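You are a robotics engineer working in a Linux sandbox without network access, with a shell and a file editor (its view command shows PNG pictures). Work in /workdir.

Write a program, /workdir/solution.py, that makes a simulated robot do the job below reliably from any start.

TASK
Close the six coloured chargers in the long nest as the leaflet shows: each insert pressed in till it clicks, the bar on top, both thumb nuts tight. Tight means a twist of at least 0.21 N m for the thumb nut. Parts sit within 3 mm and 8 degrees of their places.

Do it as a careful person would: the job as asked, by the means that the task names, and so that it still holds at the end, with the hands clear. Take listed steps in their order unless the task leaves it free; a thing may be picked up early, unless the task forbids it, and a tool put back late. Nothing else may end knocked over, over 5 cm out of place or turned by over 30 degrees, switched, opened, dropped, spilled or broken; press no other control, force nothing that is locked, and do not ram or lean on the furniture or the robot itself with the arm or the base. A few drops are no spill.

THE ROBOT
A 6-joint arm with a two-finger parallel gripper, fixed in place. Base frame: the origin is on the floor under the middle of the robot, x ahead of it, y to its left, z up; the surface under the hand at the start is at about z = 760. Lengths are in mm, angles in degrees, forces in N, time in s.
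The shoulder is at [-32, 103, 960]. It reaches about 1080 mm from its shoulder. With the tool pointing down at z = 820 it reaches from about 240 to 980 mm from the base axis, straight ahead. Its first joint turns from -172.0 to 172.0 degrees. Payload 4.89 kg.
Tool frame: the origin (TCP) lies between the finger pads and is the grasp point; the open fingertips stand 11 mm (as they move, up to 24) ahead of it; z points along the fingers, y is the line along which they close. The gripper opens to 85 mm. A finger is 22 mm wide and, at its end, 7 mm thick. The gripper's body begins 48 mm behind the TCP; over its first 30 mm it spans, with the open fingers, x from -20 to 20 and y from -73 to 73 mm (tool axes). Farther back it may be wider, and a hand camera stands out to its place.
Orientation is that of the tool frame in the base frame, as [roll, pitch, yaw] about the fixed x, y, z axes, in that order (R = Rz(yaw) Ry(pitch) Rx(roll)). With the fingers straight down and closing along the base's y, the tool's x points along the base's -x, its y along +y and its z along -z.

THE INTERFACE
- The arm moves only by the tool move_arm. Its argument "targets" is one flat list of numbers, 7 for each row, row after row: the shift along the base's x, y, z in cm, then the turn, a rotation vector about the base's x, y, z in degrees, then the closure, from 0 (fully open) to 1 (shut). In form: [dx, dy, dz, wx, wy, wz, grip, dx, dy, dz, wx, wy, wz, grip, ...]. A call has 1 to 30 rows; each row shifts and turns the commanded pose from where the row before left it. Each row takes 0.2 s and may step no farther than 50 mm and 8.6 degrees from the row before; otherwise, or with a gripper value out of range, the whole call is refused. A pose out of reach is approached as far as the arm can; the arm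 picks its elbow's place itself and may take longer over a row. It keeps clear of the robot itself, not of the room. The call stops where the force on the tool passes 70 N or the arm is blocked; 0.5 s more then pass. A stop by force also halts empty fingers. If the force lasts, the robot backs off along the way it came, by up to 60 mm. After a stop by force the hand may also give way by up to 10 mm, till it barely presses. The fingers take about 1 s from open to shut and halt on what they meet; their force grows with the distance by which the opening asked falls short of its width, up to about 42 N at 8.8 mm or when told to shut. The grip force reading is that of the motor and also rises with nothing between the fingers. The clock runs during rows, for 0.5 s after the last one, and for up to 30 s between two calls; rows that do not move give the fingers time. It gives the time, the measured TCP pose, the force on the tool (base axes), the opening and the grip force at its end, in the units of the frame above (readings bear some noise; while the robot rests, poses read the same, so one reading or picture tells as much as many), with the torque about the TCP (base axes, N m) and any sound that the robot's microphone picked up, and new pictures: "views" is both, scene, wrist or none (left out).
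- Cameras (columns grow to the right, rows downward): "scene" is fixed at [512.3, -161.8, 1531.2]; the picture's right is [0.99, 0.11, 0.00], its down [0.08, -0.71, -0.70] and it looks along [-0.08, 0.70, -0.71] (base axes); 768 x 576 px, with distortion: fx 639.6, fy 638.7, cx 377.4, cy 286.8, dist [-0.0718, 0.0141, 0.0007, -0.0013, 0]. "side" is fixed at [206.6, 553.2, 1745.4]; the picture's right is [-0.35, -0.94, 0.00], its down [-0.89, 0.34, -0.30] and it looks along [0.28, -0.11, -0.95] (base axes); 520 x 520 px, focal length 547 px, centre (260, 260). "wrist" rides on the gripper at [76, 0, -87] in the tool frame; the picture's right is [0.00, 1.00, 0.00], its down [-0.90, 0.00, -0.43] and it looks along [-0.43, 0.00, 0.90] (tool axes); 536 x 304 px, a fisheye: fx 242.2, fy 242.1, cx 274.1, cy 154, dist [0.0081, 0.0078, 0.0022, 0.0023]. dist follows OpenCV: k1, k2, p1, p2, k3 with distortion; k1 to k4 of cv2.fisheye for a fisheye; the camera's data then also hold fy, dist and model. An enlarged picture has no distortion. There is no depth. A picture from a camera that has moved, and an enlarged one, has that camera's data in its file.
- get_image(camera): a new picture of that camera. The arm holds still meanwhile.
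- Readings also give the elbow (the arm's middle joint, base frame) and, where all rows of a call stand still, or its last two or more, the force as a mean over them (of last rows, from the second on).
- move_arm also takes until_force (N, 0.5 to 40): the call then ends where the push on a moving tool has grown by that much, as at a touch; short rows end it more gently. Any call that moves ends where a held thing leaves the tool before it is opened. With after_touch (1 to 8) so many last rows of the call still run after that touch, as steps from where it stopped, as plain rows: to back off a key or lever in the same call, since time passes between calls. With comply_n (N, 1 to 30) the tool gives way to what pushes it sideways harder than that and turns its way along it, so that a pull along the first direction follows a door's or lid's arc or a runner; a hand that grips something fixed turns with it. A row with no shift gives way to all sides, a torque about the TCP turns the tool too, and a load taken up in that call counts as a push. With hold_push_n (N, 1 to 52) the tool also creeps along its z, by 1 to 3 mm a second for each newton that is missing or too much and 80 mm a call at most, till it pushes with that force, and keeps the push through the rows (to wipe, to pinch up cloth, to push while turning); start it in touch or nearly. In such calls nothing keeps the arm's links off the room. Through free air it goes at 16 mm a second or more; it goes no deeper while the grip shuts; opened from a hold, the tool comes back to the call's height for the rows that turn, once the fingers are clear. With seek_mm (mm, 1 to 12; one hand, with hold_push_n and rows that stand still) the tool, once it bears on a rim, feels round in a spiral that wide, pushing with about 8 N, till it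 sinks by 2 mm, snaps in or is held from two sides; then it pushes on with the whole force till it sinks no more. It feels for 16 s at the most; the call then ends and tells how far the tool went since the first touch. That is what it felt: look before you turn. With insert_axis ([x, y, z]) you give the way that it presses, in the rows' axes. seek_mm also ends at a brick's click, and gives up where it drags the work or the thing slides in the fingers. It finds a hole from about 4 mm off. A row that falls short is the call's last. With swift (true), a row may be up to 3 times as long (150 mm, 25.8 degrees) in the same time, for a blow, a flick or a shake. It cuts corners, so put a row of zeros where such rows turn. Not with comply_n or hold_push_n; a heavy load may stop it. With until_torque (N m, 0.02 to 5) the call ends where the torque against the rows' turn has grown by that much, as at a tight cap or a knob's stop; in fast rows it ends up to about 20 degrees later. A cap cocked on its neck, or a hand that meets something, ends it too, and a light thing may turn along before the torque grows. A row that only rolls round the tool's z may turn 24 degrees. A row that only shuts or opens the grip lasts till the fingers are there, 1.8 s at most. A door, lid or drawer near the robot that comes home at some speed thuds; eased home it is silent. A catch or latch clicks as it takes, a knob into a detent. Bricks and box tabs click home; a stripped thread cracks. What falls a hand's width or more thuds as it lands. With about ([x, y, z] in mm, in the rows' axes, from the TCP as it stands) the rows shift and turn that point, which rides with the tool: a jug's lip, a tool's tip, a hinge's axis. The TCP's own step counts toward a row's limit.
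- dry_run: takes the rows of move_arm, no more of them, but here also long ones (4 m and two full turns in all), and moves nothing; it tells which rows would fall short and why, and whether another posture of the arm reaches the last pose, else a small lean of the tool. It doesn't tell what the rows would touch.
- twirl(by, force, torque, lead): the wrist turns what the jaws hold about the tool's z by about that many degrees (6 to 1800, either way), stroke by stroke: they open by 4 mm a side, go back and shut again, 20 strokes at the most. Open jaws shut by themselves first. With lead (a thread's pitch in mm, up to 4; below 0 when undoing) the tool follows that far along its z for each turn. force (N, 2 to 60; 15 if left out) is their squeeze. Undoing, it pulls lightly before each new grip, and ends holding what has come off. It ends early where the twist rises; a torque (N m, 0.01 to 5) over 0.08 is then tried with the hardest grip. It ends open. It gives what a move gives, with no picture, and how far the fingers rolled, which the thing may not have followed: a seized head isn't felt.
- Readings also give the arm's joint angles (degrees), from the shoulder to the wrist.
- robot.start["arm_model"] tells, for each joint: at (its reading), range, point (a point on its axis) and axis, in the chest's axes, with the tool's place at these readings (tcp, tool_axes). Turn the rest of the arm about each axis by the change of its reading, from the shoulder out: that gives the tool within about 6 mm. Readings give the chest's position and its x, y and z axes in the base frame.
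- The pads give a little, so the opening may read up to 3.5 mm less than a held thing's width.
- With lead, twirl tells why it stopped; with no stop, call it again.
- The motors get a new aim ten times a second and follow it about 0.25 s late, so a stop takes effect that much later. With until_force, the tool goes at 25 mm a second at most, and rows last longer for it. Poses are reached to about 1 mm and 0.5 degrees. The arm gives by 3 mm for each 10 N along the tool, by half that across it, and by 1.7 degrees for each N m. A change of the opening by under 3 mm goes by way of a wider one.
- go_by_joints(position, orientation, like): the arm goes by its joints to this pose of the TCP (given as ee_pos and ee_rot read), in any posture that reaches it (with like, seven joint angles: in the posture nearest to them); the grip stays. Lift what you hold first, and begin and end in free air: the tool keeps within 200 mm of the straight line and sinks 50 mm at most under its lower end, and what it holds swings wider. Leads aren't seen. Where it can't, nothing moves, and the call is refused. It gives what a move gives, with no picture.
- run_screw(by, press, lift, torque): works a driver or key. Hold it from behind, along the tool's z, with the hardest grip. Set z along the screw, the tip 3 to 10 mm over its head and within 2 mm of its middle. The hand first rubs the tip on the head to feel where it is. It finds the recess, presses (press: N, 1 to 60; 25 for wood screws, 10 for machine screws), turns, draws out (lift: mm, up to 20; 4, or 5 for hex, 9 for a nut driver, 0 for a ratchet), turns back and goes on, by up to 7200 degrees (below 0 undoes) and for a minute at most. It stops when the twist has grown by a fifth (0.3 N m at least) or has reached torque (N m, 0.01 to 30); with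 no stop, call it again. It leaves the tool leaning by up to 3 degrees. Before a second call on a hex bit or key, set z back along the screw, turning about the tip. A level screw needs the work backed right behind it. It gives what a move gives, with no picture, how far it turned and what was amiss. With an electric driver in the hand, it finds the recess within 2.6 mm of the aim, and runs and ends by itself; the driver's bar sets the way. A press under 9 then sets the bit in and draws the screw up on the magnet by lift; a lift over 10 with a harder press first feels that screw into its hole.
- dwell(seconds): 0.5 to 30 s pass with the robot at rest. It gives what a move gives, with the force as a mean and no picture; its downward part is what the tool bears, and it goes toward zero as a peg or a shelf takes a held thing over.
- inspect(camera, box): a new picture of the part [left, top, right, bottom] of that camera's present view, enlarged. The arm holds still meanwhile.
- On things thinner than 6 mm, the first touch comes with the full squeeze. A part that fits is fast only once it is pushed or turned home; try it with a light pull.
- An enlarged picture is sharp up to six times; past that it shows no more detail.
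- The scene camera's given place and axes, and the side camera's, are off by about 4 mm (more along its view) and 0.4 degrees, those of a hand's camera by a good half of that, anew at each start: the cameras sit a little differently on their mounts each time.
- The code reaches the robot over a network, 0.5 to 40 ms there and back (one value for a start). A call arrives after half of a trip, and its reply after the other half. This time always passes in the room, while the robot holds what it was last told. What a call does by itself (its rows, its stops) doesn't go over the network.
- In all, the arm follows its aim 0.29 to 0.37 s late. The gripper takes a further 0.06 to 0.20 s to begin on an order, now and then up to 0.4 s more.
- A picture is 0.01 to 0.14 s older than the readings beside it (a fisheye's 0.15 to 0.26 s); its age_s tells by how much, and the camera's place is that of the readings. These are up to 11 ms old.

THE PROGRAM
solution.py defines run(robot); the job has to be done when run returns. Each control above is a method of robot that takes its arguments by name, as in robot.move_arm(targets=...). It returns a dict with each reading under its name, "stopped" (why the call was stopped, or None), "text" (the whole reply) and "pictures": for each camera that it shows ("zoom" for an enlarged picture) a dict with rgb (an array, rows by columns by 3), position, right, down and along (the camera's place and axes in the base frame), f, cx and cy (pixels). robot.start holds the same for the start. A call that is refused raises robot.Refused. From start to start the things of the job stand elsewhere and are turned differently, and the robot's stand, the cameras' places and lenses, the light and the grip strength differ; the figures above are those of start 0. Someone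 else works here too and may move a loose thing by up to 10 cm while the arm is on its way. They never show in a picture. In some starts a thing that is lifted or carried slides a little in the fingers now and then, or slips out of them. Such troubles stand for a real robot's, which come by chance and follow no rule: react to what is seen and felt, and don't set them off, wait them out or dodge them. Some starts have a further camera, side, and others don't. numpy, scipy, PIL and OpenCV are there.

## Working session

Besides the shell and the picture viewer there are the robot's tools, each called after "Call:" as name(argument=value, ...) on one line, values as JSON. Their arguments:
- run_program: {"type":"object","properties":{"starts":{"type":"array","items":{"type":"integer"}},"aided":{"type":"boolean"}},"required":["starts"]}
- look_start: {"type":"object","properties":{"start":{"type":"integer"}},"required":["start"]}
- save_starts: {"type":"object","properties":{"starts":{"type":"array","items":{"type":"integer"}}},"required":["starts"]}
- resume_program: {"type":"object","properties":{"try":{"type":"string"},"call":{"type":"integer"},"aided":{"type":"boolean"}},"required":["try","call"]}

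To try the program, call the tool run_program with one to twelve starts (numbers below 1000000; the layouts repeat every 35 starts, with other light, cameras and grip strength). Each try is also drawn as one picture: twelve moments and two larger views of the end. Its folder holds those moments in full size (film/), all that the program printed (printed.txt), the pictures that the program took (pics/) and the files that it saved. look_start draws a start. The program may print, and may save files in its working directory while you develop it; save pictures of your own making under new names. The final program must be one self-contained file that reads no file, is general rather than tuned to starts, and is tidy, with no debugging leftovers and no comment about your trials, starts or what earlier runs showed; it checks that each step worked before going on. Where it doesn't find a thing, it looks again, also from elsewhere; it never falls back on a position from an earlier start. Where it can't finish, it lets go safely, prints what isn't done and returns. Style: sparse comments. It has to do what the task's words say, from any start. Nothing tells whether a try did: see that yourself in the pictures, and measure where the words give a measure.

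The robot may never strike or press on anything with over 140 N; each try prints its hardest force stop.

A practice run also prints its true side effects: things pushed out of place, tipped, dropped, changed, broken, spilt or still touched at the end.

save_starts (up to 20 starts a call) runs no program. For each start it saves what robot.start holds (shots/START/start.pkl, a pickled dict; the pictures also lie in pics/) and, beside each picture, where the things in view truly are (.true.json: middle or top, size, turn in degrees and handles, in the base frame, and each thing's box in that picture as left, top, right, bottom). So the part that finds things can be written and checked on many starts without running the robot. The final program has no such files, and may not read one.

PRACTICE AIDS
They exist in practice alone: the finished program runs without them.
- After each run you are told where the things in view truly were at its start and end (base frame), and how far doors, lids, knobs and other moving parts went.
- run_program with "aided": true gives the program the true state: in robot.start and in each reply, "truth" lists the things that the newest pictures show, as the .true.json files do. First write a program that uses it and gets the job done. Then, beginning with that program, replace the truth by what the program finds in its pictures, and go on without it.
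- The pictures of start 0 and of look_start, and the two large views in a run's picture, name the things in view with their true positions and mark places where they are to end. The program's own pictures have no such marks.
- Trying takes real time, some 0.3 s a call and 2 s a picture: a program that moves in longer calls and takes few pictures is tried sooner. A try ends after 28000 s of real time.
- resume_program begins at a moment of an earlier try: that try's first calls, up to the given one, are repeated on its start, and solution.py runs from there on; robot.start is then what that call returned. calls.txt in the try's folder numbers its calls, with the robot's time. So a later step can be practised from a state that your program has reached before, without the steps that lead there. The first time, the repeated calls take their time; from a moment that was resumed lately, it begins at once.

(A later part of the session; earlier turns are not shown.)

```bash
cd /workdir; ls; ls src dev; wc -l src/*; cat /tmp/ed.py; cat dev/build.py
```

```text
dev
pics
runs
shots
solution.py
src
start0
dev:
base.py
build.py
devhead.py
e1.py
e10.py
e11.py
e12.py
e13.py
e2.py
e3.py
e4.py
e5.py
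e6.py
e7.py
e8.py
e9.py
ev.sh
layouts.pkl
lib.py
mont.py
note.py
offline.py
plan.py
show.py
vis0.py

src:
a_head.py
b_arm.py
c_view.py
d_fit.py
e_find.py
f_space.py
g_grasp.py
h_cell.py
i_job.py
  100 src/a_head.py
  131 src/b_arm.py
  327 src/c_view.py
  190 src/d_fit.py
  107 src/e_find.py
   88 src/f_space.py
  151 src/g_grasp.py
  180 src/h_cell.py
  343 src/i_job.py
 1617 total

def sub(p,old,new,count=1):
    p='/workdir/src/'+p+'.py'; s=open(p).read(); assert old in s,(p,old); open(p,'w').write(s.replace(old,new) if count==0 else s.replace(old,new,count))
def between(p,a,b,new):
    p='/workdir/src/'+p+'.py'; s=open(p).read(); i=s.index(a); j=s.index(b,i) if b else len(s); open(p,'w').write(s[:i]+new+s[j:])
import ast, glob, sys
files = sorted(glob.glob('/workdir/src/*.py'))
parts = [open(f).read().strip('\n') + '\n' for f in files]
if sys.argv[1:] == ['final']:
    text = '\n\n'.join(parts); lines = text.split('\n'); drop = set()
    for node in ast.walk(ast.parse(text)):
        if isinstance(node, ast.Expr) and isinstance(node.value, ast.Call) and getattr(node.value.func, 'id', '') == 'note':
            drop |= set(range(node.lineno - 1, node.end_lineno))
    text = '\n'.join(l for k, l in enumerate(lines) if k not in drop)
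else:
    parts.insert(1, open('/workdir/dev/note.py').read())
    text = '\n\n'.join(parts + [open(f'/workdir/dev/{n}.py').read() for n in sys.argv[1:]])
compile(text, 'solution.py', 'exec'); open('/workdir/solution.py', 'w').write(text); print(len(text.split('\n')), 'lines')
```

```bash
cd /workdir; cat src/a_head.py src/b_arm.py
```

```text
"""Close six chargers in the long nest: casings, inserts, clamp bar, thumb nuts."""
import copy

import cv2
import numpy as np
from scipy import ndimage
from scipy.spatial.transform import Rotation

BENCH = 760.0
X, Y, UP = np.eye(3)
UPRIGHT = np.eye(4)


class Trouble(Exception):
    """A step did not work."""


def first(items):
    return items[0]


def unit(v):
    v = np.asarray(v, float)
    return v / (np.linalg.norm(v, axis=-1, keepdims=True) + 1e-12)


def norm(v):
    return np.linalg.norm(v, axis=-1)


def dot(a, b):
    return np.sum(a * b, axis=-1)


def frame(at=(0, 0, 0), turn=(0, 0, 0)):
    """Poses from places and rotation vectors in degrees."""
    at, turn = np.broadcast_arrays(np.asarray(at, float), np.asarray(turn, float))
    T = np.zeros(at.shape[:-1] + (4, 4))
    T[..., :3, :3] = Rotation.from_rotvec(np.radians(turn.reshape(-1, 3))).as_matrix().reshape(T[..., :3, :3].shape)
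    T[..., :3, 3] = at
    T[..., 3, 3] = 1
    return T


def shift(x=0.0, y=0.0, z=0.0):
    return frame(np.stack(np.broadcast_arrays(x, y, z), -1))


def rot(axis, degrees):
    return frame(turn=np.multiply.outer(degrees, np.eye(3)['xyz'.index(axis)]))


def inv(T):
    return np.linalg.inv(T)


def place(T):
    return T[..., :3, 3]


def axis(T, name):
    return T[..., :3, 'xyz'.index(name)]


def apply(T, points):
    return points @ np.swapaxes(T[..., :3, :3], -1, -2) + (place(T)[..., None, :] if np.ndim(points) > 1 else place(T))


def turn_of(R):
    return Rotation.from_matrix(R[..., :3, :3]).as_rotvec(degrees=True)


def angle(a, b):
    return np.degrees(np.arccos(np.clip(dot(unit(a), unit(b)), -1, 1)))


def heading(v):
    return np.degrees(np.arctan2(v[..., 1], v[..., 0]))


def raised(T, height):
    return shift(z=height) @ T


def about(point, turn):
    return frame(point, turn) @ frame(-np.asarray(point, float))


def flat(x, y, z, yaw):
    return shift(x, y, z) @ rot('z', yaw)


def span(limit, step):
    return np.arange(-limit, limit + step / 2, step)


def grid(*ranges):
    return np.stack(np.meshgrid(*ranges, indexing='ij'), -1).reshape(-1, len(ranges)).astype(float)


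# ---------------------------------------------------------------- arm

TOOL_DOWN = rot('y', 180)
MAX_OPENING = 85.0


def tip_ahead(opening):
    """How far the fingertips stand ahead of the TCP."""
    return np.sqrt(57.5 ** 2 - (opening / 2 - 5.5) ** 2) - 33.0


class Arm:
    def __init__(self, robot):
        self.robot = robot
        self.closure = 0.0
        self.sounds = []
        self.read(robot.start)
        self.aim, self.checks = self.pose.copy(), 0
        model = robot.start['arm_model']
        points = np.array(model['point']) + robot.start['chest position']
        side = unit(model['axis'][1])
        in_plane = points - np.outer(points @ side, side)
        self.base = points[0]
        self.upper, self.fore = norm(in_plane[3] - in_plane[1]), norm(in_plane[4] - in_plane[3])
        self.offset = (points[5] - points[0]) @ side
        self.knuckle = abs((points[6] - points[5]) @ unit(model['axis'][5]))
        self.hand = norm(np.cross(np.array(model['tcp']) - model['point'][5], unit(model['axis'][5])))

    def read(self, reply):
        note(reply=reply, aim=getattr(self, 'aim', None))
        self.pose = frame(reply['ee_pos'])
        self.pose[:3, :3] = Rotation.from_euler('xyz', reply['ee_rot'], degrees=True).as_matrix()
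        self.opening = reply['width']
        if reply.get('heard'):
            self.sounds.append(str(reply['heard']))
        return reply

    def reset_aim(self):
        self.aim, self.checks = self.pose.copy(), 0

    def wrist(self, at, along):
        """The centres of the three wrist joints, from the tool inwards, and the second one's axis."""
        centre = at - self.hand * along
        out = centre - self.base
        bearing = np.arctan2(out[..., 1], out[..., 0]) - np.arcsin(self.offset / np.maximum(norm(out[..., :2]), 140))
        side = np.stack([-np.sin(bearing), np.cos(bearing), 0 * bearing], -1)
        link = unit(np.cross(along, side))
        return np.stack([centre, centre - self.knuckle * link, centre - self.knuckle * link - self.offset * side], -2), link

    def posture(self, T):
        """How far the arm is short of its full stretch, and the last joint's angle."""
        centres, link = self.wrist(place(T), axis(T, 'z'))
        back = -axis(T, 'x')
        return (self.upper + self.fore - norm(centres[..., 2, :] - self.base),
                np.degrees(np.arctan2(dot(np.cross(link, back), axis(T, 'z')), dot(link, back))))

    def reaches(self, T, margin=3.0):
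        """Whether the pose is in reach without the upper arm leaning back at the robot's body."""
        slack, roll = self.posture(T)
        out = self.wrist(place(T), axis(T, 'z'))[0][..., 2, :] - self.base
        bend = (self.upper ** 2 + dot(out, out) - self.fore ** 2) / (2 * self.upper * norm(out))
        return (slack > margin) & (np.degrees(np.arccos(np.clip(bend, -1, 1))) < angle(out, UP) + 8) & (np.abs(roll) < 168)

    def eased(self, T):
        """The pose, leaned towards the base as far as it takes to reach it."""
        across = unit(np.cross(place(T) - self.base, UP))
        poses = frame(place(T), np.outer(np.arange(0, 45, 0.25), across)) @ frame(-place(T)) @ T
        return poses[np.argmax(self.posture(poses)[0] > 3)]

    def pose_at(self, at, along, roll):
        link = self.wrist(at, along)[1]
        roll = np.radians(roll)[..., None]
        x = -(np.cos(roll) * link + np.sin(roll) * np.cross(along, link))
        T = frame(at)
        T[..., :3, :3] = np.stack(np.broadcast_arrays(x, np.cross(along, x), along), -1)
        return T

    def path(self, start, goal, step=45.0, swing=8.0):
        """Poses along a straight line, with the last joint turning inside its range."""
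        rolls = self.posture(np.stack([start, goal]))[1]
        count = max(1, int(np.ceil(norm(place(goal) - place(start)) / step)))
        while True:
            s = np.linspace(0, 1, count + 1)[:, None]
            poses = self.pose_at(place(start) * (1 - s) + place(goal) * s,
                                 unit(axis(start, 'z') * (1 - s) + axis(goal, 'z') * s),
                                 rolls[0] + (rolls[1] - rolls[0]) * s[:, 0])
            if norm(turn_of(poses[1:] @ inv(poses[:-1]))).max() <= swing:
                return list(poses[1:])
            count += 1

    def send(self, poses, **options):
        """Runs through the poses; returns why it stopped, if it did."""
        for start in range(0, len(poses), 30):
            rows = []
            for T in poses[start:start + 30]:
                # The controller rounds each row, so the aim is kept by the rounded rows.
                move, turn = (place(T) - place(self.aim)).round(1), turn_of(T @ inv(self.aim)).round(1)
                self.aim = frame(move) @ about(place(self.aim), turn) @ self.aim
                rows += [*move / 10, *turn, self.closure]
            reply = self.read(self.robot.move_arm(targets=[float(v) for v in rows], **options))
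            short = 'out of reach' in reply['text'] or norm(place(self.pose) - place(self.aim)) > 7
            stopped = reply['stopped'] or ('the arm fell short' if short else None)
            if stopped:
                self.reset_aim()
                return stopped
        return None

    def move(self, *goals, step=45.0, rest=0, **options):
        poses = [self.aim]
        for goal in goals:
            poses += self.path(poses[-1], goal, step)
        return self.send(poses[1:] + poses[-1:] * rest, **options)

    def feel(self, goal, force, step=3.0):
        """Moves slowly until a touch; returns whether there was one."""
        line, checks = np.array([self.aim] + self.path(self.aim, goal, 0.2)), self.checks
        stopped = self.move(goal, step=step, until_force=force)
        if not stopped:
            # Slow moves leave little friction error, so they show where the controller's aim is.
            self.checks += 1
            self.aim = frame((place(self.pose) - place(self.aim)) / (self.checks * np.array([1, 1, 0]) + 1.8)) @ self.aim
        elif "row's line" in stopped:
            self.aim, self.checks = line[norm(place(line) - place(self.pose)).argmin()], checks
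        return bool(stopped)

    def ask(self, opening):
        self.closure = float(np.clip(1 - opening / MAX_OPENING, 0, 1))

    def grip(self, opening):
        self.ask(opening)
        self.send([self.aim])
```

```bash
cd /workdir; cat src/c_view.py
```

```text
# ---------------------------------------------------------------- shapes

TINTS = {'pale': (190, 190, 195), 'dark': (55, 55, 55), 'green': (45, 115, 70), 'brass': (200, 165, 85),
         'red': (165, 45, 40), 'yellow': (200, 165, 35), 'blue': (45, 90, 170)}
TONES = list(TINTS)
LOG_TINTS = np.log(np.array(list(TINTS.values())) + 10.0)
BRIGHTER = unit([1, 1, 1])
AGAINST_ANY = unit(LOG_TINTS - LOG_TINTS.mean(1, keepdims=True))
AGAINST_ANY[:4] = BRIGHTER, unit([0, -1, -0.5]), unit([-0.3, 1, 0.2]), unit([1, 0.7, 0])


def rounded(length, width, radius=0.0, at=(0, 0), facets=6):
    """Corners of a rounded rectangle, anticlockwise."""
    corners = []
    for k, sign in enumerate(((1, 1), (-1, 1), (-1, -1), (1, -1))):
        t = np.radians(90 * k + np.linspace(0, 90, facets + 1))
        corners += list(np.multiply(sign, [length / 2 - radius, width / 2 - radius])
                        + radius * np.stack([np.cos(t), np.sin(t)], 1))
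    corners = np.array(corners)
    return corners[norm(corners - np.roll(corners, 1, 0)) > 1e-6] + at


def lifted(xy, z):
    return np.c_[xy, np.broadcast_to(z, len(xy))]


def box_planes(low, high, T=UPRIGHT):
    return np.c_[np.r_[np.eye(3), -np.eye(3)], np.r_[-np.array(high), low]] @ inv(T)


def blocked(planes, points, eye):
    """Which points a convex body hides from the eye."""
    near, far = points @ planes[:, :3].T + planes[:, 3] + 0.2, planes[:, :3] @ eye + planes[:, 3] + 0.2
    crossing = near / (near - far + 1e-9)
    enter = np.where(near > 0, np.where(far > 0, 2, crossing), 0).max(1)
    return enter < np.where((far > 0) & (near <= 0), crossing, 1).min(1)


class Shape:
    """Convex blocks, with sample points on their edges and coloured faces."""

    def __init__(self, name, pitch=2.0):
        self.name, self.pitch = name, pitch
        self.blocks, self.corners = [], np.zeros((0, 3))
        self.edges, self.spots = np.zeros((0, 21)), np.zeros((0, 7))

    def add_edge(self, points, along, face, out, other, tones, sharp, T):
        """An edge between a face and the other one that lies beyond it, towards `out`."""
        one, two = (TONES.index(tone) for tone in tones)
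        change = unit(LOG_TINTS[one] - LOG_TINTS[two]) if one != two else BRIGHTER
        columns = [apply(T, points)] + [np.asarray(v, float) @ T[:3, :3].T for v in (along, face, out, other)]
        columns += [change, [one, two, sharp]]
        self.edges = np.r_[self.edges, np.hstack([np.broadcast_to(c, points.shape) for c in columns])]

    def add_spots(self, points, normal, tone, T):
        normal = np.broadcast_to(np.asarray(normal) @ T[:3, :3].T, points.shape)
        self.spots = np.r_[self.spots, np.c_[apply(T, points), normal, np.full(len(points), TONES.index(tone))]]

    def around(self, outline):
        steps = np.roll(outline, -1, 0) - outline
        ends = np.cumsum(norm(steps))
        count = max(8, int(ends[-1] / self.pitch))
        s = (np.arange(count) + 0.5) / count * ends[-1]
        k = np.searchsorted(ends, s)
        along = lifted(unit(steps[k]), 0)
        return outline[k] + steps[k] - along[:, :2] * (ends[k] - s)[:, None], along, np.cross(along, UP)

    def within(self, outline, margin=1.0):
        low, high = outline.min(0) + margin, outline.max(0) - margin
        step = min(1.7 * self.pitch, np.sqrt(np.prod(high - low) / 12))
        points = grid(*(np.linspace(a, b, max(2, int((b - a) / step) + 1)) for a, b in zip(low, high)))
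        contour = outline.astype(np.float32)
        return points[[cv2.pointPolygonTest(contour, tuple(p), True) > margin - 0.01 for p in points]]

    def prism(self, outline, bottom, top, tone, side=None, T=UPRIGHT, sharp=True, ends=2):
        side = side or tone
        xy, along, out = self.around(outline)
        for z, face in ((top, UP), (bottom, -UP))[:ends]:
            self.add_edge(lifted(xy, z), along, face, out, out, (tone, side), sharp, T)
            self.add_spots(lifted(self.within(outline), z), face, tone, T)
        normals = np.cross(lifted(unit(np.roll(outline, -1, 0) - outline), 0), UP)
        levels = np.linspace(bottom, top, 2 * max(1, int((top - bottom) / self.pitch)) + 1)[1::2]
        for corner, before, after in zip(outline, np.roll(normals, 1, 0), normals):
            self.add_edge(lifted([corner] * len(levels), levels), UP, before, np.cross(UP, before), after,
                          (side, side), False, T)
        for z in levels[::2]:
            self.add_spots(lifted(xy[::2], z), out[::2], side, T)
        walls = np.c_[normals, -dot(normals[:, :2], outline)]
        self.blocks.append(np.r_[walls, [[0, 0, 1, -top], [0, 0, -1, bottom]]] @ inv(T))
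        self.corners = np.r_[self.corners, apply(T, np.r_[lifted(outline, bottom), lifted(outline, top)])]
        return self

    def patch(self, outline, z, tone, ground, T=UPRIGHT, filled=True):
        """A flat mark or opening on a face."""
        xy, along, out = self.around(outline)
        self.add_edge(lifted(xy, z), along, UP, -out, UP, (ground, tone), True, T)
        contour, local = outline.astype(np.float32), apply(inv(T), self.spots[:, :3])
        self.spots = self.spots[[abs(p[2] - z) > 0.5 or cv2.pointPolygonTest(contour, tuple(p[:2]), True) < -0.8
                                 for p in local]]
        if filled:
            self.add_spots(lifted(self.within(outline), z), UP, tone, T)
        return self

    @property
    def bounds(self):
        return self.corners.min(0), self.corners.max(0)

    @property
    def middle(self):
        return np.mean(self.bounds, 0)

    def contours(self, eye):
        """Edges that show from the eye: point, direction, way out, expected change of colour inwards."""
        point, along, face, out, other, change, (one, two, sharp) = (*np.split(self.edges[:, :18], 6, 1),
                                                                     self.edges[:, 18:].astype(int).T)
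        sight = unit(eye - point)
        front, beyond = dot(face, sight) > 0, dot(other, sight) > 0
        crease = front & beyond
        wide = np.minimum(dot(face, sight), dot(other, sight)) > 0.15
        keep = np.where(crease, (sharp > 0) & wide, front | beyond)
        keep |= crease & ~wide & (sharp > 0) & (dot(face, sight) > 0.3)
        change = np.where((crease & wide)[:, None], change, AGAINST_ANY[np.where(front, one, two)])
        keep[keep] = ~self.hides(point[keep], eye)
        return point[keep], along[keep], np.where(front[:, None], out, face)[keep], change[keep]

    def faces(self, eye):
        point, normal, tone = self.spots[:, :3], self.spots[:, 3:6], self.spots[:, 6].astype(int)
        keep = dot(normal, unit(eye - point)) > 0.25
        keep[keep] = ~self.hides(point[keep], eye)
        return point[keep], tone[keep]

    def hides(self, points, eye):
        return np.any([blocked(planes, points, eye) for planes in self.blocks], 0)


def casing_shape(colour):
    """Origin in the mouth; of the pins, only the narrow sides shine."""
    shape = Shape(colour + ' casing').prism(rounded(39.3, 20.4, 10.2), -40, 0, colour)
    shape.patch(rounded(36.3, 17.5, 8.75), 0, colour, colour)
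    for x, side in grid([-6.35, 6.35], [1, -1]):
        T = shift(x, 3.15 * side, -48.5) @ rot('x', -90 * side)
        shape.patch(rounded(1.3, 16), 0, 'pale', 'dark', T, filled=False)
        shape.add_spots(grid([0], span(6, 3), [0]), UP, 'pale', T)
    shape.corners = np.r_[shape.corners, lifted(rounded(14, 6), -57)]
    shape.blocks.append(box_planes((-7, -3, -57), (7, 3, -40)))
    return shape


def insert_shape():
    """Origin on the cap; the yellow transformer faces +y, the green board -y."""
    shape = Shape('insert').prism(rounded(37, 15.9, 7.95), -2.9, 0, 'pale', sharp=False)
    shape.patch(rounded(12, 4.8), 0, 'dark', 'pale', filled=False)
    shape.prism(rounded(29.4, 12.5), -35.3, -2.9, 'dark', sharp=False, ends=0)
    shape.prism(rounded(33, 13.3), -36.6, -35.3, 'green', sharp=False)
    shape.patch(rounded(12.8, 12.4, at=(-2.05, 22.75)), 6.25, 'yellow', 'dark', rot('x', -90))
    shape.patch(rounded(27, 31, at=(0, -19)), 6.25, 'green', 'dark', rot('x', 90))
    shape.corners = np.r_[shape.corners, [[-11, 0, -39.5]]]
    return shape


def nut_shape():
    """The knurl mirrors its surroundings, so only the flat faces count as brass."""
    shape = Shape('thumb nut').prism(rounded(29.2, 29.2, 14.6), -11, 0, 'brass', 'dark')
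    shape.prism(rounded(16, 16, 8), -16, -11, 'brass', 'dark')
    shape.spots = shape.spots[np.abs(shape.spots[:, 5]) > 0.5]
    for z, T in ((0, UPRIGHT), (16, rot('x', 180))):
        shape.patch(rounded(9.2, 9.2, 4.6), z, 'dark', 'brass', T, filled=False)
    return shape


def bar_shape():
    shape = Shape('bar', 3.0).prism(rounded(320, 26), -12, 0, 'pale')
    for x in (-STUD, STUD):
        shape.patch(rounded(10, 10, 5, (x, 0)), 0, 'dark', 'pale', filled=False)
    return shape


def nest_shape():
    shape = Shape('nest', 4.0).prism(rounded(330, 70, 4, facets=2), -NEST_HEIGHT, 0, 'pale', 'dark')
    shape.edges, shape.spots = shape.edges[shape.edges[:, 2] > -1], shape.spots[shape.spots[:, 2] > -1]
    for x in POCKETS:
        shape.patch(rounded(24.5, 43.3, 12.25, (x, 0)), 0, 'pale', 'pale', filled=False)
    for x in (-STUD, STUD):
        shape.blocks += [box_planes((x - 9, -9, 0), (x + 9, 9, 28)), box_planes((x - 5, -5, 0), (x + 5, 5, 52))]
    return shape


def tray_shape():
    shape = Shape('tray', 8.0).prism(rounded(350, 200, 10, facets=2), -TRAY_HEIGHT, 0, 'dark')
    for x in TRAY_PITCH * (np.arange(6) - 2.5):
        shape.patch(rounded(15, 34, at=(x, 0)), 0, 'dark', 'dark', filled=False)
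        shape.patch(rounded(22, 41, at=(x, -66)), 0, 'dark', 'dark', filled=False)
    return shape


NEST_HEIGHT, TRAY_HEIGHT, TRAY_PITCH, STUD = 41.0, 28.0, 46.0, 142.0
POCKETS = 38.0 * (np.arange(6) - 2.5)
ORDER = ('blue', 'red', 'yellow', 'yellow', 'blue', 'red')
CASINGS = {colour: casing_shape(colour) for colour in ORDER}
INSERT, NUT, BAR, NEST, TRAY = insert_shape(), nut_shape(), bar_shape(), nest_shape(), tray_shape()
LEAFLET = Shape('leaflet', 8.0).prism(rounded(420, 297, at=(0, 148.5)), -3, 0, 'pale')
SCREW_MACHINE = Shape('screw machine', 200.0).prism(rounded(400, 1000, at=(610, 0)), -TRAY_HEIGHT, 450, 'pale')


class Thing:
    def __init__(self, shape, pose):
        self.shape, self.pose, self.score = shape, pose, 1.0

    @property
    def middle(self):
        return apply(self.pose, self.shape.middle)

    @property
    def corners(self):
        return apply(self.pose, self.shape.corners)

    def hides(self, points, eye):
        back = inv(self.pose)
        return self.shape.hides(apply(back, points), apply(back, eye))

    def takes_in(self, other):
        local, (low, high) = apply(inv(self.pose), other.middle), self.shape.bounds
        return np.all((local > low - 5) & (local < high + 5))


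class Rider(Thing):
    """A thing that goes where its carrier goes."""

    def __init__(self, shape, pose, carrier):
        self.carrier = carrier
        super().__init__(shape, pose)

    @property
    def pose(self):
        return self.carrier.pose @ self.local

    @pose.setter
    def pose(self, pose):
        self.local = inv(self.carrier.pose) @ pose


def finger_boxes(opening):
    tip, gap = tip_ahead(opening), opening / 2
    boxes = [((-11, gap, tip - 38), (11, gap + 7, tip)), ((-9, gap, tip - 38), (9, gap + 13, tip - 6)),
             ((-14, gap + 1, tip - 60), (14, gap + 27, tip - 38)), ((-20, 0, -95), (20, 60 + gap / 3, -52))]
    return boxes + [((low[0], -high[1], low[2]), (high[0], -low[1], high[2])) for low, high in boxes]


# ---------------------------------------------------------------- pictures

class Mount:
    """A camera's error of place, shared by its pictures."""

    def __init__(self):
        self.error = np.eye(4)


def ramp(x, low, high):
    return np.clip((x - low) / (high - low), 0, 1)


def likeness(rgb):
    """How well colours pass for each of the tones."""
    r, g, b = np.moveaxis(np.log(rgb + 10.0), -1, 0)
    light = rgb.max(-1)
    grey = ramp(np.maximum(np.abs(r - g), np.abs(g - b)), 0.4, 0.2)
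    golden = ramp(r - g, -0.25, -0.1) * ramp(r - g, 0.55, 0.35)
    glare = 0.7 * ramp(rgb[..., :2].min(-1), 185, 220)
    return np.stack([grey * ramp(light, 60, 130), ramp(g - r, 0.45, 0.2) * ramp(r - b, 0.5, 0.3) * ramp(light, 160, 110),
                     ramp(g - r, 0.1, 0.3) * ramp(g - b, -0.05, 0.08),
                     np.maximum(golden * ramp(r - b, 0.25, 0.45), glare), ramp(r - g, 0.3, 0.55),
                     np.maximum(golden * ramp(g - b, 0.25, 0.6), glare * ramp(g, 5.45, 5.55) / 2),
                     ramp(b - r, 0.25, 0.5) * ramp(b - g, 0.05, 0.2)], -1)


class View:
    def __init__(self, picture, mount, tool=None, opening=0.0):
        self.rgb, self.mount = picture['rgb'], mount
        self.fingers = [box_planes(np.subtract(low, 1), np.add(high, 1), tool) for low, high in finger_boxes(opening + 3)
                        if tool is not None]
        u, _, vt = np.linalg.svd(np.stack([picture['right'], picture['down'], picture['along']], 1))
        self.given = frame(picture['position'])
        self.given[:3, :3] = u @ vt
        self.focal = np.array([picture['f'], picture.get('fy', picture['f'])])
        self.centre = np.array([picture['cx'], picture['cy']])
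        self.model, self.dist = picture.get('model'), picture.get('dist')
        self.size = np.array(self.rgb.shape[1::-1])

    @property
    def camera(self):
        return self.given @ self.mount.error

    def pixels(self, local):
        xy = local[..., :2] / np.maximum(local[..., 2:], 1.0)
        if self.model == 'fisheye':
            r = norm(xy)[..., None] + 1e-9
            t = np.arctan(r)
            xy = xy / r * t * (1 + sum(k * t ** (2 * i + 2) for i, k in enumerate(self.dist)))
        elif self.model:
            r2 = np.minimum(dot(xy, xy), 2.0)[..., None]
            xy = xy * (1 + self.dist[0] * r2 + self.dist[1] * r2 ** 2)
        return xy * self.focal + self.centre

    def project(self, points):
        camera = self.camera
        return self.pixels((points - place(camera)) @ camera[:3, :3])

    def scale(self, point):
        """Pixels per mm."""
        return self.focal[0] / norm(point - place(self.camera))

    def holds(self, points, border=3):
        uv = self.project(points)
        return np.all((uv > border) & (uv < self.size - 1 - border), -1)

    def shows(self, points, others=()):
        seen, eye = self.holds(points), place(self.camera)
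        for planes in self.fingers:
            seen[seen] = ~blocked(planes, points[seen], eye)
        for thing in others:
            seen[seen] = ~thing.hides(points[seen], eye)
        return seen

    def colours(self, uv):
        uv = np.asarray(uv, np.float32)
        return cv2.remap(self.rgb, uv[..., 0], uv[..., 1], cv2.INTER_LINEAR,
                         borderMode=cv2.BORDER_REPLICATE).astype(np.float32)
```

```bash
cd /workdir; cat src/d_fit.py src/e_find.py
```

```text
# ---------------------------------------------------------------- fitting shapes to pictures

PROFILE = np.linspace(-1, 1, 41)


def edge_strength(step, change):
    """Steps of log colour, weighed against the expected change."""
    size = np.maximum(dot(step, change), 0.3 * norm(step))
    return size ** 2 / (size ** 2 + 0.2 ** 2)


def neighbours(thing, others):
    """The things that can stand in front of this one."""
    def radius(t):
        return norm(t.shape.corners - t.shape.middle).max()
    return [t for t in others if t is not thing and norm(t.middle - thing.middle) < radius(t) + radius(thing) + 25]


def trace(thing, view, others, reach):
    """The thing's visible edges, and the picture's edge strength across each, out to `reach` mm."""
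    points, along, out, change = thing.shape.contours(apply(inv(thing.pose), place(view.camera)))
    points, along, out = apply(thing.pose, points), along @ thing.pose[:3, :3].T, out @ thing.pose[:3, :3].T
    seen = view.shows(points, others) & (norm(np.cross(along, unit(points - place(view.camera)))) > 0.25)
    if seen.sum() < 6:
        return None
    points, along, out, change = points[seen], along[seen], out[seen], change[seen]
    uv, scale = view.project(points), view.scale(points.mean(0))
    along = unit(view.project(points + 0.1 * along) - uv)
    across = along[:, ::-1] * [1, -1]
    across *= np.where(dot(across, view.project(points + 0.1 * out) - uv) > 0, 1, -1)[:, None]
    step = reach * scale * (PROFILE[1] - PROFILE[0])
    span = max(1, int(round(1.8 / step)))
    offsets = step * np.arange(-(len(PROFILE) // 2) - span, len(PROFILE) // 2 + span + 1)
    line = uv[:, None] + offsets[:, None] * across[:, None]
    rgb = (view.colours(line + 0.8 * along[:, None]) + view.colours(line - 0.8 * along[:, None])) / 2
    slope = norm(ndimage.gaussian_filter1d(rgb, max(0.6, 0.7 / step), axis=1, order=1, mode='nearest')) + 1e-3
    crest = (slope / ndimage.maximum_filter1d(slope, 2 * span + 1, axis=1))[:, span:-span] ** 4
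    logs = np.log(rgb + 10)
    return points, across / scale, crest * edge_strength(logs[:, :-2 * span] - logs[:, 2 * span:], change[:, None]), scale


def motions(points, basis):
    """How points move for small shifts (mm) and turns (degrees) of a frame."""
    axes = basis[:3, :3].T[:, None]
    return np.concatenate([np.broadcast_to(axes, (3, *points.shape)), np.radians(np.cross(axes, points - place(basis)))])


def best_sample(strength, weight, slopes, reach, spread, rounds=4, count=400):
    """A wide random search for the small motion that puts the most edges on edges."""
    random = np.random.default_rng(0)
    rows, centre, width = np.arange(len(strength)), np.zeros(len(spread)), spread
    for blur in np.geomspace(3, 1, rounds):
        soft = np.pad(ndimage.gaussian_filter1d(ndimage.maximum_filter1d(strength, int(blur) | 1, axis=1), blur, axis=1)
                      * weight[:, None], ((0, 0), (1, 1)), mode='mean')
        tries = centre + width * random.standard_normal((count, len(spread)))
        tries[0] = centre
        index = np.clip((tries @ slopes.T / reach + 1) * (len(PROFILE) // 2) + 1.5, 0, len(PROFILE) + 1).astype(int)
        merit = soft[rows, index].sum(1) / weight.sum() - 0.002 * np.sum((tries / spread) ** 2, 1)
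        best = tries[np.argsort(-merit)[:count // 25]]
        centre, width = best[:4].mean(0), 1.2 * best.std(0)
    return centre


def fit(thing, views, others=(), spread=(2, 2, 2, 3, 3, 3), basis=None, reaches=(4.0, 2.0), mount=None):
    """Moves the thing until its edges lie on those in the views; can also correct the camera's mount."""
    basis = frame(thing.middle) if basis is None else basis
    spread = np.r_[spread, [2.5, 2.5, 2.5, 0.3, 0.3, 0.3] if mount else []] + 1e-3
    others, moved = neighbours(thing, others), np.zeros(len(spread))
    for level, reach in enumerate(reaches):
        strength, weight, slopes = [], [], []
        for view in views:
            traced = trace(thing, view, others, reach)
            if traced:
                points, across, values, scale = traced
                moves = motions(points, basis)
                if mount:
                    moves = np.r_[moves, -motions(points, view.camera) * (view.mount is mount)]
                slopes.append(dot(view.project(points + 0.1 * moves) - view.project(points), across).T / 0.1)
                strength.append(values)
                weight.append(np.full(len(points), min(scale, 5.0)))
        if not strength:
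            break
        strength, weight, slopes = np.concatenate(strength), np.concatenate(weight), np.concatenate(slopes)
        change = best_sample(strength, weight, slopes, reach, spread) if level == 0 else np.zeros(len(spread))
        for width in reach * np.geomspace(0.2, 0.1, 6):
            gap = reach * PROFILE - (slopes @ change)[:, None]
            pull = strength ** 2 * np.exp(-0.5 * (gap / width) ** 2)
            trust = 0.1 * weight ** 2 * pull.max(1)
            target = (pull * gap).sum(1) / (pull.sum(1) + 1e-6)
            change += np.linalg.solve(slopes.T @ (trust[:, None] * slopes) + np.diag(spread ** -2.0),
                                      slopes.T @ (trust * target) - (moved + change) / spread ** 2)
        moved += change
        thing.pose = basis @ frame(change[:3], change[3:6]) @ inv(basis) @ thing.pose
        if mount:
            mount.error = mount.error @ frame(change[6:9], change[9:])
    return thing


def rating(thing, views, others=(), doubt=10):
    """The share of the thing's visible edges that the views bear out, times that of its colours."""
    others = neighbours(thing, others)
    edges, tones = np.zeros(2), np.zeros((len(TONES), 2))
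    for view in views:
        scale = view.scale(thing.middle)
        traced = trace(thing, view, others, 2 * (0.25 + 0.9 / scale))
        if not traced:
            continue
        edges += scale * np.array([traced[2][:, np.abs(PROFILE) <= 0.5].max(1).sum(), len(traced[2])])
        points, tone = thing.shape.faces(apply(inv(thing.pose), place(view.camera)))
        points = apply(thing.pose, points)
        seen = view.shows(points, others)
        if seen.any():
            alike = likeness(view.colours(view.project(points[seen])[None])[0])[np.arange(seen.sum()), tone[seen]]
            np.add.at(tones, tone[seen], scale * np.c_[alike, np.ones(len(alike))])
    weight = np.sqrt(tones[:, 1])
    return edges[0] / (edges[1] + doubt) * (weight @ (tones[:, 0] / (tones[:, 1] + 1e-6))) / (weight.sum() + 1e-6)


class Plan:
    """A picture redrawn as seen from above on a level plane, for matching top views of shapes."""

    def __init__(self, view, centre, half, cell):
        self.view, self.centre, self.cell = view, centre, cell
        self.count = int(half / cell)
        steps = cell * np.arange(-self.count, self.count + 1)
        points = centre + lifted(grid(steps, steps), 0)
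        size = (len(steps), len(steps))
        blur = 0.4 * cell * view.scale(centre)
        uv = view.project(points).reshape(*size, 2).astype(np.float32)
        rgb = cv2.remap(cv2.GaussianBlur(view.rgb, (0, 0), blur), uv[..., 0], uv[..., 1], cv2.INTER_LINEAR,
                        borderMode=cv2.BORDER_REPLICATE).astype(np.float32)
        coarse = points.reshape(*size, 3)[4::8, 4::8]
        free = view.shows(coarse.reshape(-1, 3)) | ~view.holds(coarse.reshape(-1, 3))
        self.valid = view.holds(points).reshape(size) & (cv2.resize(np.uint8(free.reshape(coarse.shape[:2])), size) > 0)
        self.tones = likeness(rgb)
        self.slopes = np.stack(np.gradient(np.log(rgb + 10), axis=(0, 1))) * 2.5
        self.layers = {}

    def layer(self, key):
        if key not in self.layers:
            if isinstance(key, int):
                values = self.tones[..., key]
            else:
                turn = np.radians(22.5 * key[0])
                inwards = -(np.cos(turn) * self.slopes[0] + np.sin(turn) * self.slopes[1]) @ np.float32(key[1:])
                sideways = (np.sin(turn) * self.slopes[0] - np.cos(turn) * self.slopes[1]) @ np.float32(key[1:])
                size = np.maximum(inwards - 1.5 * np.abs(sideways), 0) ** 2
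                values = cv2.dilate(np.float32(size / (size + 0.15 ** 2)), np.ones((3, 3), np.uint8))
            values = np.pad(np.where(self.valid, values * 100, 20).astype(np.uint16), 80, constant_values=20)
            self.layers[key] = [[values[i::2, j::2].copy() for j in (0, 1)] for i in (0, 1)]
        return self.layers[key]

    def tally(self, points, keys):
        total = np.zeros((self.count, self.count), np.uint16)
        for (i, j), key in zip(np.rint(points[:, :2] / self.cell).astype(int) + 80, keys):
            total += self.layer(key)[i % 2][j % 2][i // 2:i // 2 + self.count, j // 2:j // 2 + self.count]
        return total / np.float32(100 * len(points))

    def matches(self, shape, rest, yaws, count, least):
        """Likely poses of a shape that rests as given, with its top in this plane."""
        eye = apply(inv(rest), 1e4 * UP)
        (points, _, out, change), (spots, tone) = shape.contours(eye), shape.faces(eye)
        top = apply(rest, shape.corners)[:, 2].max()
        middle = np.r_[apply(rest, shape.middle)[:2], top]
        some, few = slice(None, None, len(points) // 60 + 1), slice(None, None, len(spots) // 30 + 1)
        best, best_yaw = np.zeros((2, self.count, self.count), np.float32)
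        for yaw in yaws:
            T = rot('z', yaw) @ frame(-middle) @ rest
            sectors = np.rint(heading(out[some] @ T[:3, :3].T) / 22.5).astype(int) % 16
            score = self.tally(apply(T, points[some]), [(s, *c) for s, c in zip(sectors, change[some].round(2))])
            score *= self.tally(apply(T, spots[few]), tone[few].tolist())
            best_yaw[score > best] = yaw
            best = np.maximum(best, score)
        peaks = np.argwhere((best == ndimage.maximum_filter(best, 7)) & (best > least))
        peaks = sorted(map(tuple, peaks), key=lambda p: -best[p])[:count]
        return [(best[p], frame(self.centre + self.cell * np.r_[2 * np.array(p) - self.count, 0])
                 @ rot('z', best_yaw[p]) @ frame(-middle) @ rest) for p in peaks]


def best_fit(shape, poses, views, others, spread, reaches=(4.0, 2.0), enough=1.0):
    """Fits from each starting pose until one is good enough: (rating, thing)."""
    best = (-1.0, None)
    for pose in poses:
        thing = fit(Thing(shape, pose), views, others, spread, reaches=reaches)
        if shape is INSERT:
            thing = max((thing, Thing(shape, thing.pose @ rot('z', 180))), key=lambda t: rating(t, views, others))
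        best = max(best, (rating(thing, views, others), thing), key=first)
        if best[0] > enough:
            break
    return best
# ---------------------------------------------------------------- finding things

HALF_TURN, FULL_TURN = np.arange(0, 180, 10), np.arange(0, 360, 10)


def ways_to_rest(shape, fallen):
    """Attitude, yaws to try, and the height of the top over the bench for a part on bench, tray or nest."""
    def lying(name, turns, height, yaws=FULL_TURN):
        return [(rot(name, turn), yaws, height + np.array([0, TRAY_HEIGHT, NEST_HEIGHT])) for turn in turns]

    if shape is INSERT:
        return [(UPRIGHT, HALF_TURN, (38, 49, 68))] + lying('x', (87, -87), 16.5) + fallen * lying('y', (87, -87), 37)
    if shape is NUT:
        return [(UPRIGHT, [0], (16, 42, 57))] + fallen * (lying('x', [180], 16, [0]) + lying('x', [90], 29.2))
    return [(UPRIGHT, HALF_TURN, (57, 62, 65))] + lying('x', [90], 20.4)


def on_level(view, point, z):
    eye = place(view.camera)
    return eye + (point - eye) * (z - eye[2]) / (point[2] - eye[2])


def aimed_at(view, z):
    camera = view.camera
    return on_level(view, apply(camera, np.r_[(view.size / 2 - view.centre) / view.focal, 1]), z)


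def covers(thing, point, margin=0.0):
    local, corners = apply(inv(thing.pose), point)[..., :2], thing.shape.corners[:, :2]
    return np.all((local > corners.min(0) - margin) & (local < corners.max(0) + margin), -1)


def find_large(shape, height, views, half, others=()):
    """The best match for the tray, the nest or the bar, with its rating."""
    cell = 2.5 if shape is BAR else 3.5
    yaws = np.arange(0, 360 if shape is TRAY else 180, 2.5)
    found = []
    for view in views:
        plan = Plan(view, aimed_at(view, height), half, cell)
        for _, pose in plan.matches(shape, UPRIGHT, yaws, 3, 0.1):
            thing = fit(Thing(shape, pose), [view], others, (6, 6, 0, 0, 0, 1.5), reaches=(14, 7))
            found.append((rating(thing, [view], others), thing))
    return max(found, key=first, default=(0.0, None))


def find_bar(views, bench, others):
    """The bar, as a list of at most one (rating, thing)."""
    guess = find_large(BAR, bench + TRAY_HEIGHT + 10, views, 220)[1]
    if not guess:
        return []
    levels = [bench + 12, bench + TRAY_HEIGHT + 11, bench + NEST_HEIGHT + 12]
    slid = [raised(guess.pose, z - guess.pose[2, 3]) for z in levels]
    guess = best_fit(BAR, slid, views, others, (4, 4, 4, 1, 2, 2), (14, 5))[1]
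    slid = sorted(guess.pose @ shift(span(150, 3)), key=lambda pose: -rating(Thing(BAR, pose), views, others))
    return [best_fit(BAR, slid[:2], views, others, (2, 2, 2, 1, 0.5, 1))]


def sticker_seen(nest, views):
    """How yellow the middle of the nest's -y wall looks, along all of the sticker's length."""
    points = apply(nest, grid(span(34, 2), [-35], [-12, -21.5]))
    shares = [likeness(view.colours(view.project(points)[None])[0])[:, TONES.index('yellow')] * view.shows(points)
              for view in views if apply(inv(nest), place(view.camera))[1] < -70]
    return np.median(np.max(shares, 0)) if shares else 0.0


def fit_leaflet(leaflet, views, spread, reaches):
    """Fits the paper's outline, with the printed lines closed over."""
    views = [copy.copy(view) for view in views]
    for view in views:
        view.rgb = cv2.morphologyEx(view.rgb, cv2.MORPH_CLOSE, np.ones((5, 5), np.uint8))
    return fit(leaflet, views, (), (spread, spread, 0, 1, 0, spread / 6), leaflet.pose @ rot('x', -60), reaches)


def better_flip(thing, views, others):
    turned = Thing(thing.shape, thing.pose @ rot('z', 180))
    return max((thing, turned), key=lambda t: rating(t, views, others))


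def find_parts(shapes, views, bench, tray, nest, others, fallen):
    """Candidates for the loose parts, as (rating, thing)."""
    guesses = []
    for view in views:
        half = 0.55 * view.size[0] / view.scale(aimed_at(view, bench))
        plans = [Plan(view, aimed_at(view, bench + height), half, 1.0) for height in (17, 48)]
        for shape in shapes:
            for rest, yaws, tops in ways_to_rest(shape, fallen):
                plan = plans[rest is UPRIGHT]
                for score, pose in plan.matches(shape, rest, yaws, 8 if rest is UPRIGHT else 4, 0.3):
                    top = np.r_[apply(pose, shape.middle)[:2], plan.centre[2]]
                    for support, height in enumerate(tops):
                        at = on_level(view, top, bench + height)
                        if support == (2 if covers(nest, at, -3) else 1 if covers(tray, at, -6) else 0):
                            guesses.append((score, Thing(shape, frame(at - top) @ pose)))
    found, tried = [], []
    for _, thing in sorted(guesses, key=lambda g: -g[0]):
        if any(t.shape is thing.shape and norm(t.middle - thing.middle) < 7
               and angle(axis(t.pose, 'z'), axis(thing.pose, 'z')) < 25 for t in tried):
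            continue
        tried.append(Thing(thing.shape, thing.pose))
        near = [view for view in views if view.holds(thing.middle, -10)]
        standing = thing.shape is INSERT and axis(thing.pose, 'z')[2] > 0.5
        tilt = 12 if standing else 3
        fit(thing, near, others, (2, 2, 2, tilt, tilt, 4), frame(place(thing.pose)) if standing else None, (5, 3))
        if standing:
            thing = better_flip(thing, near, others)
        found.append((rating(thing, near, others), thing))
    return found
```

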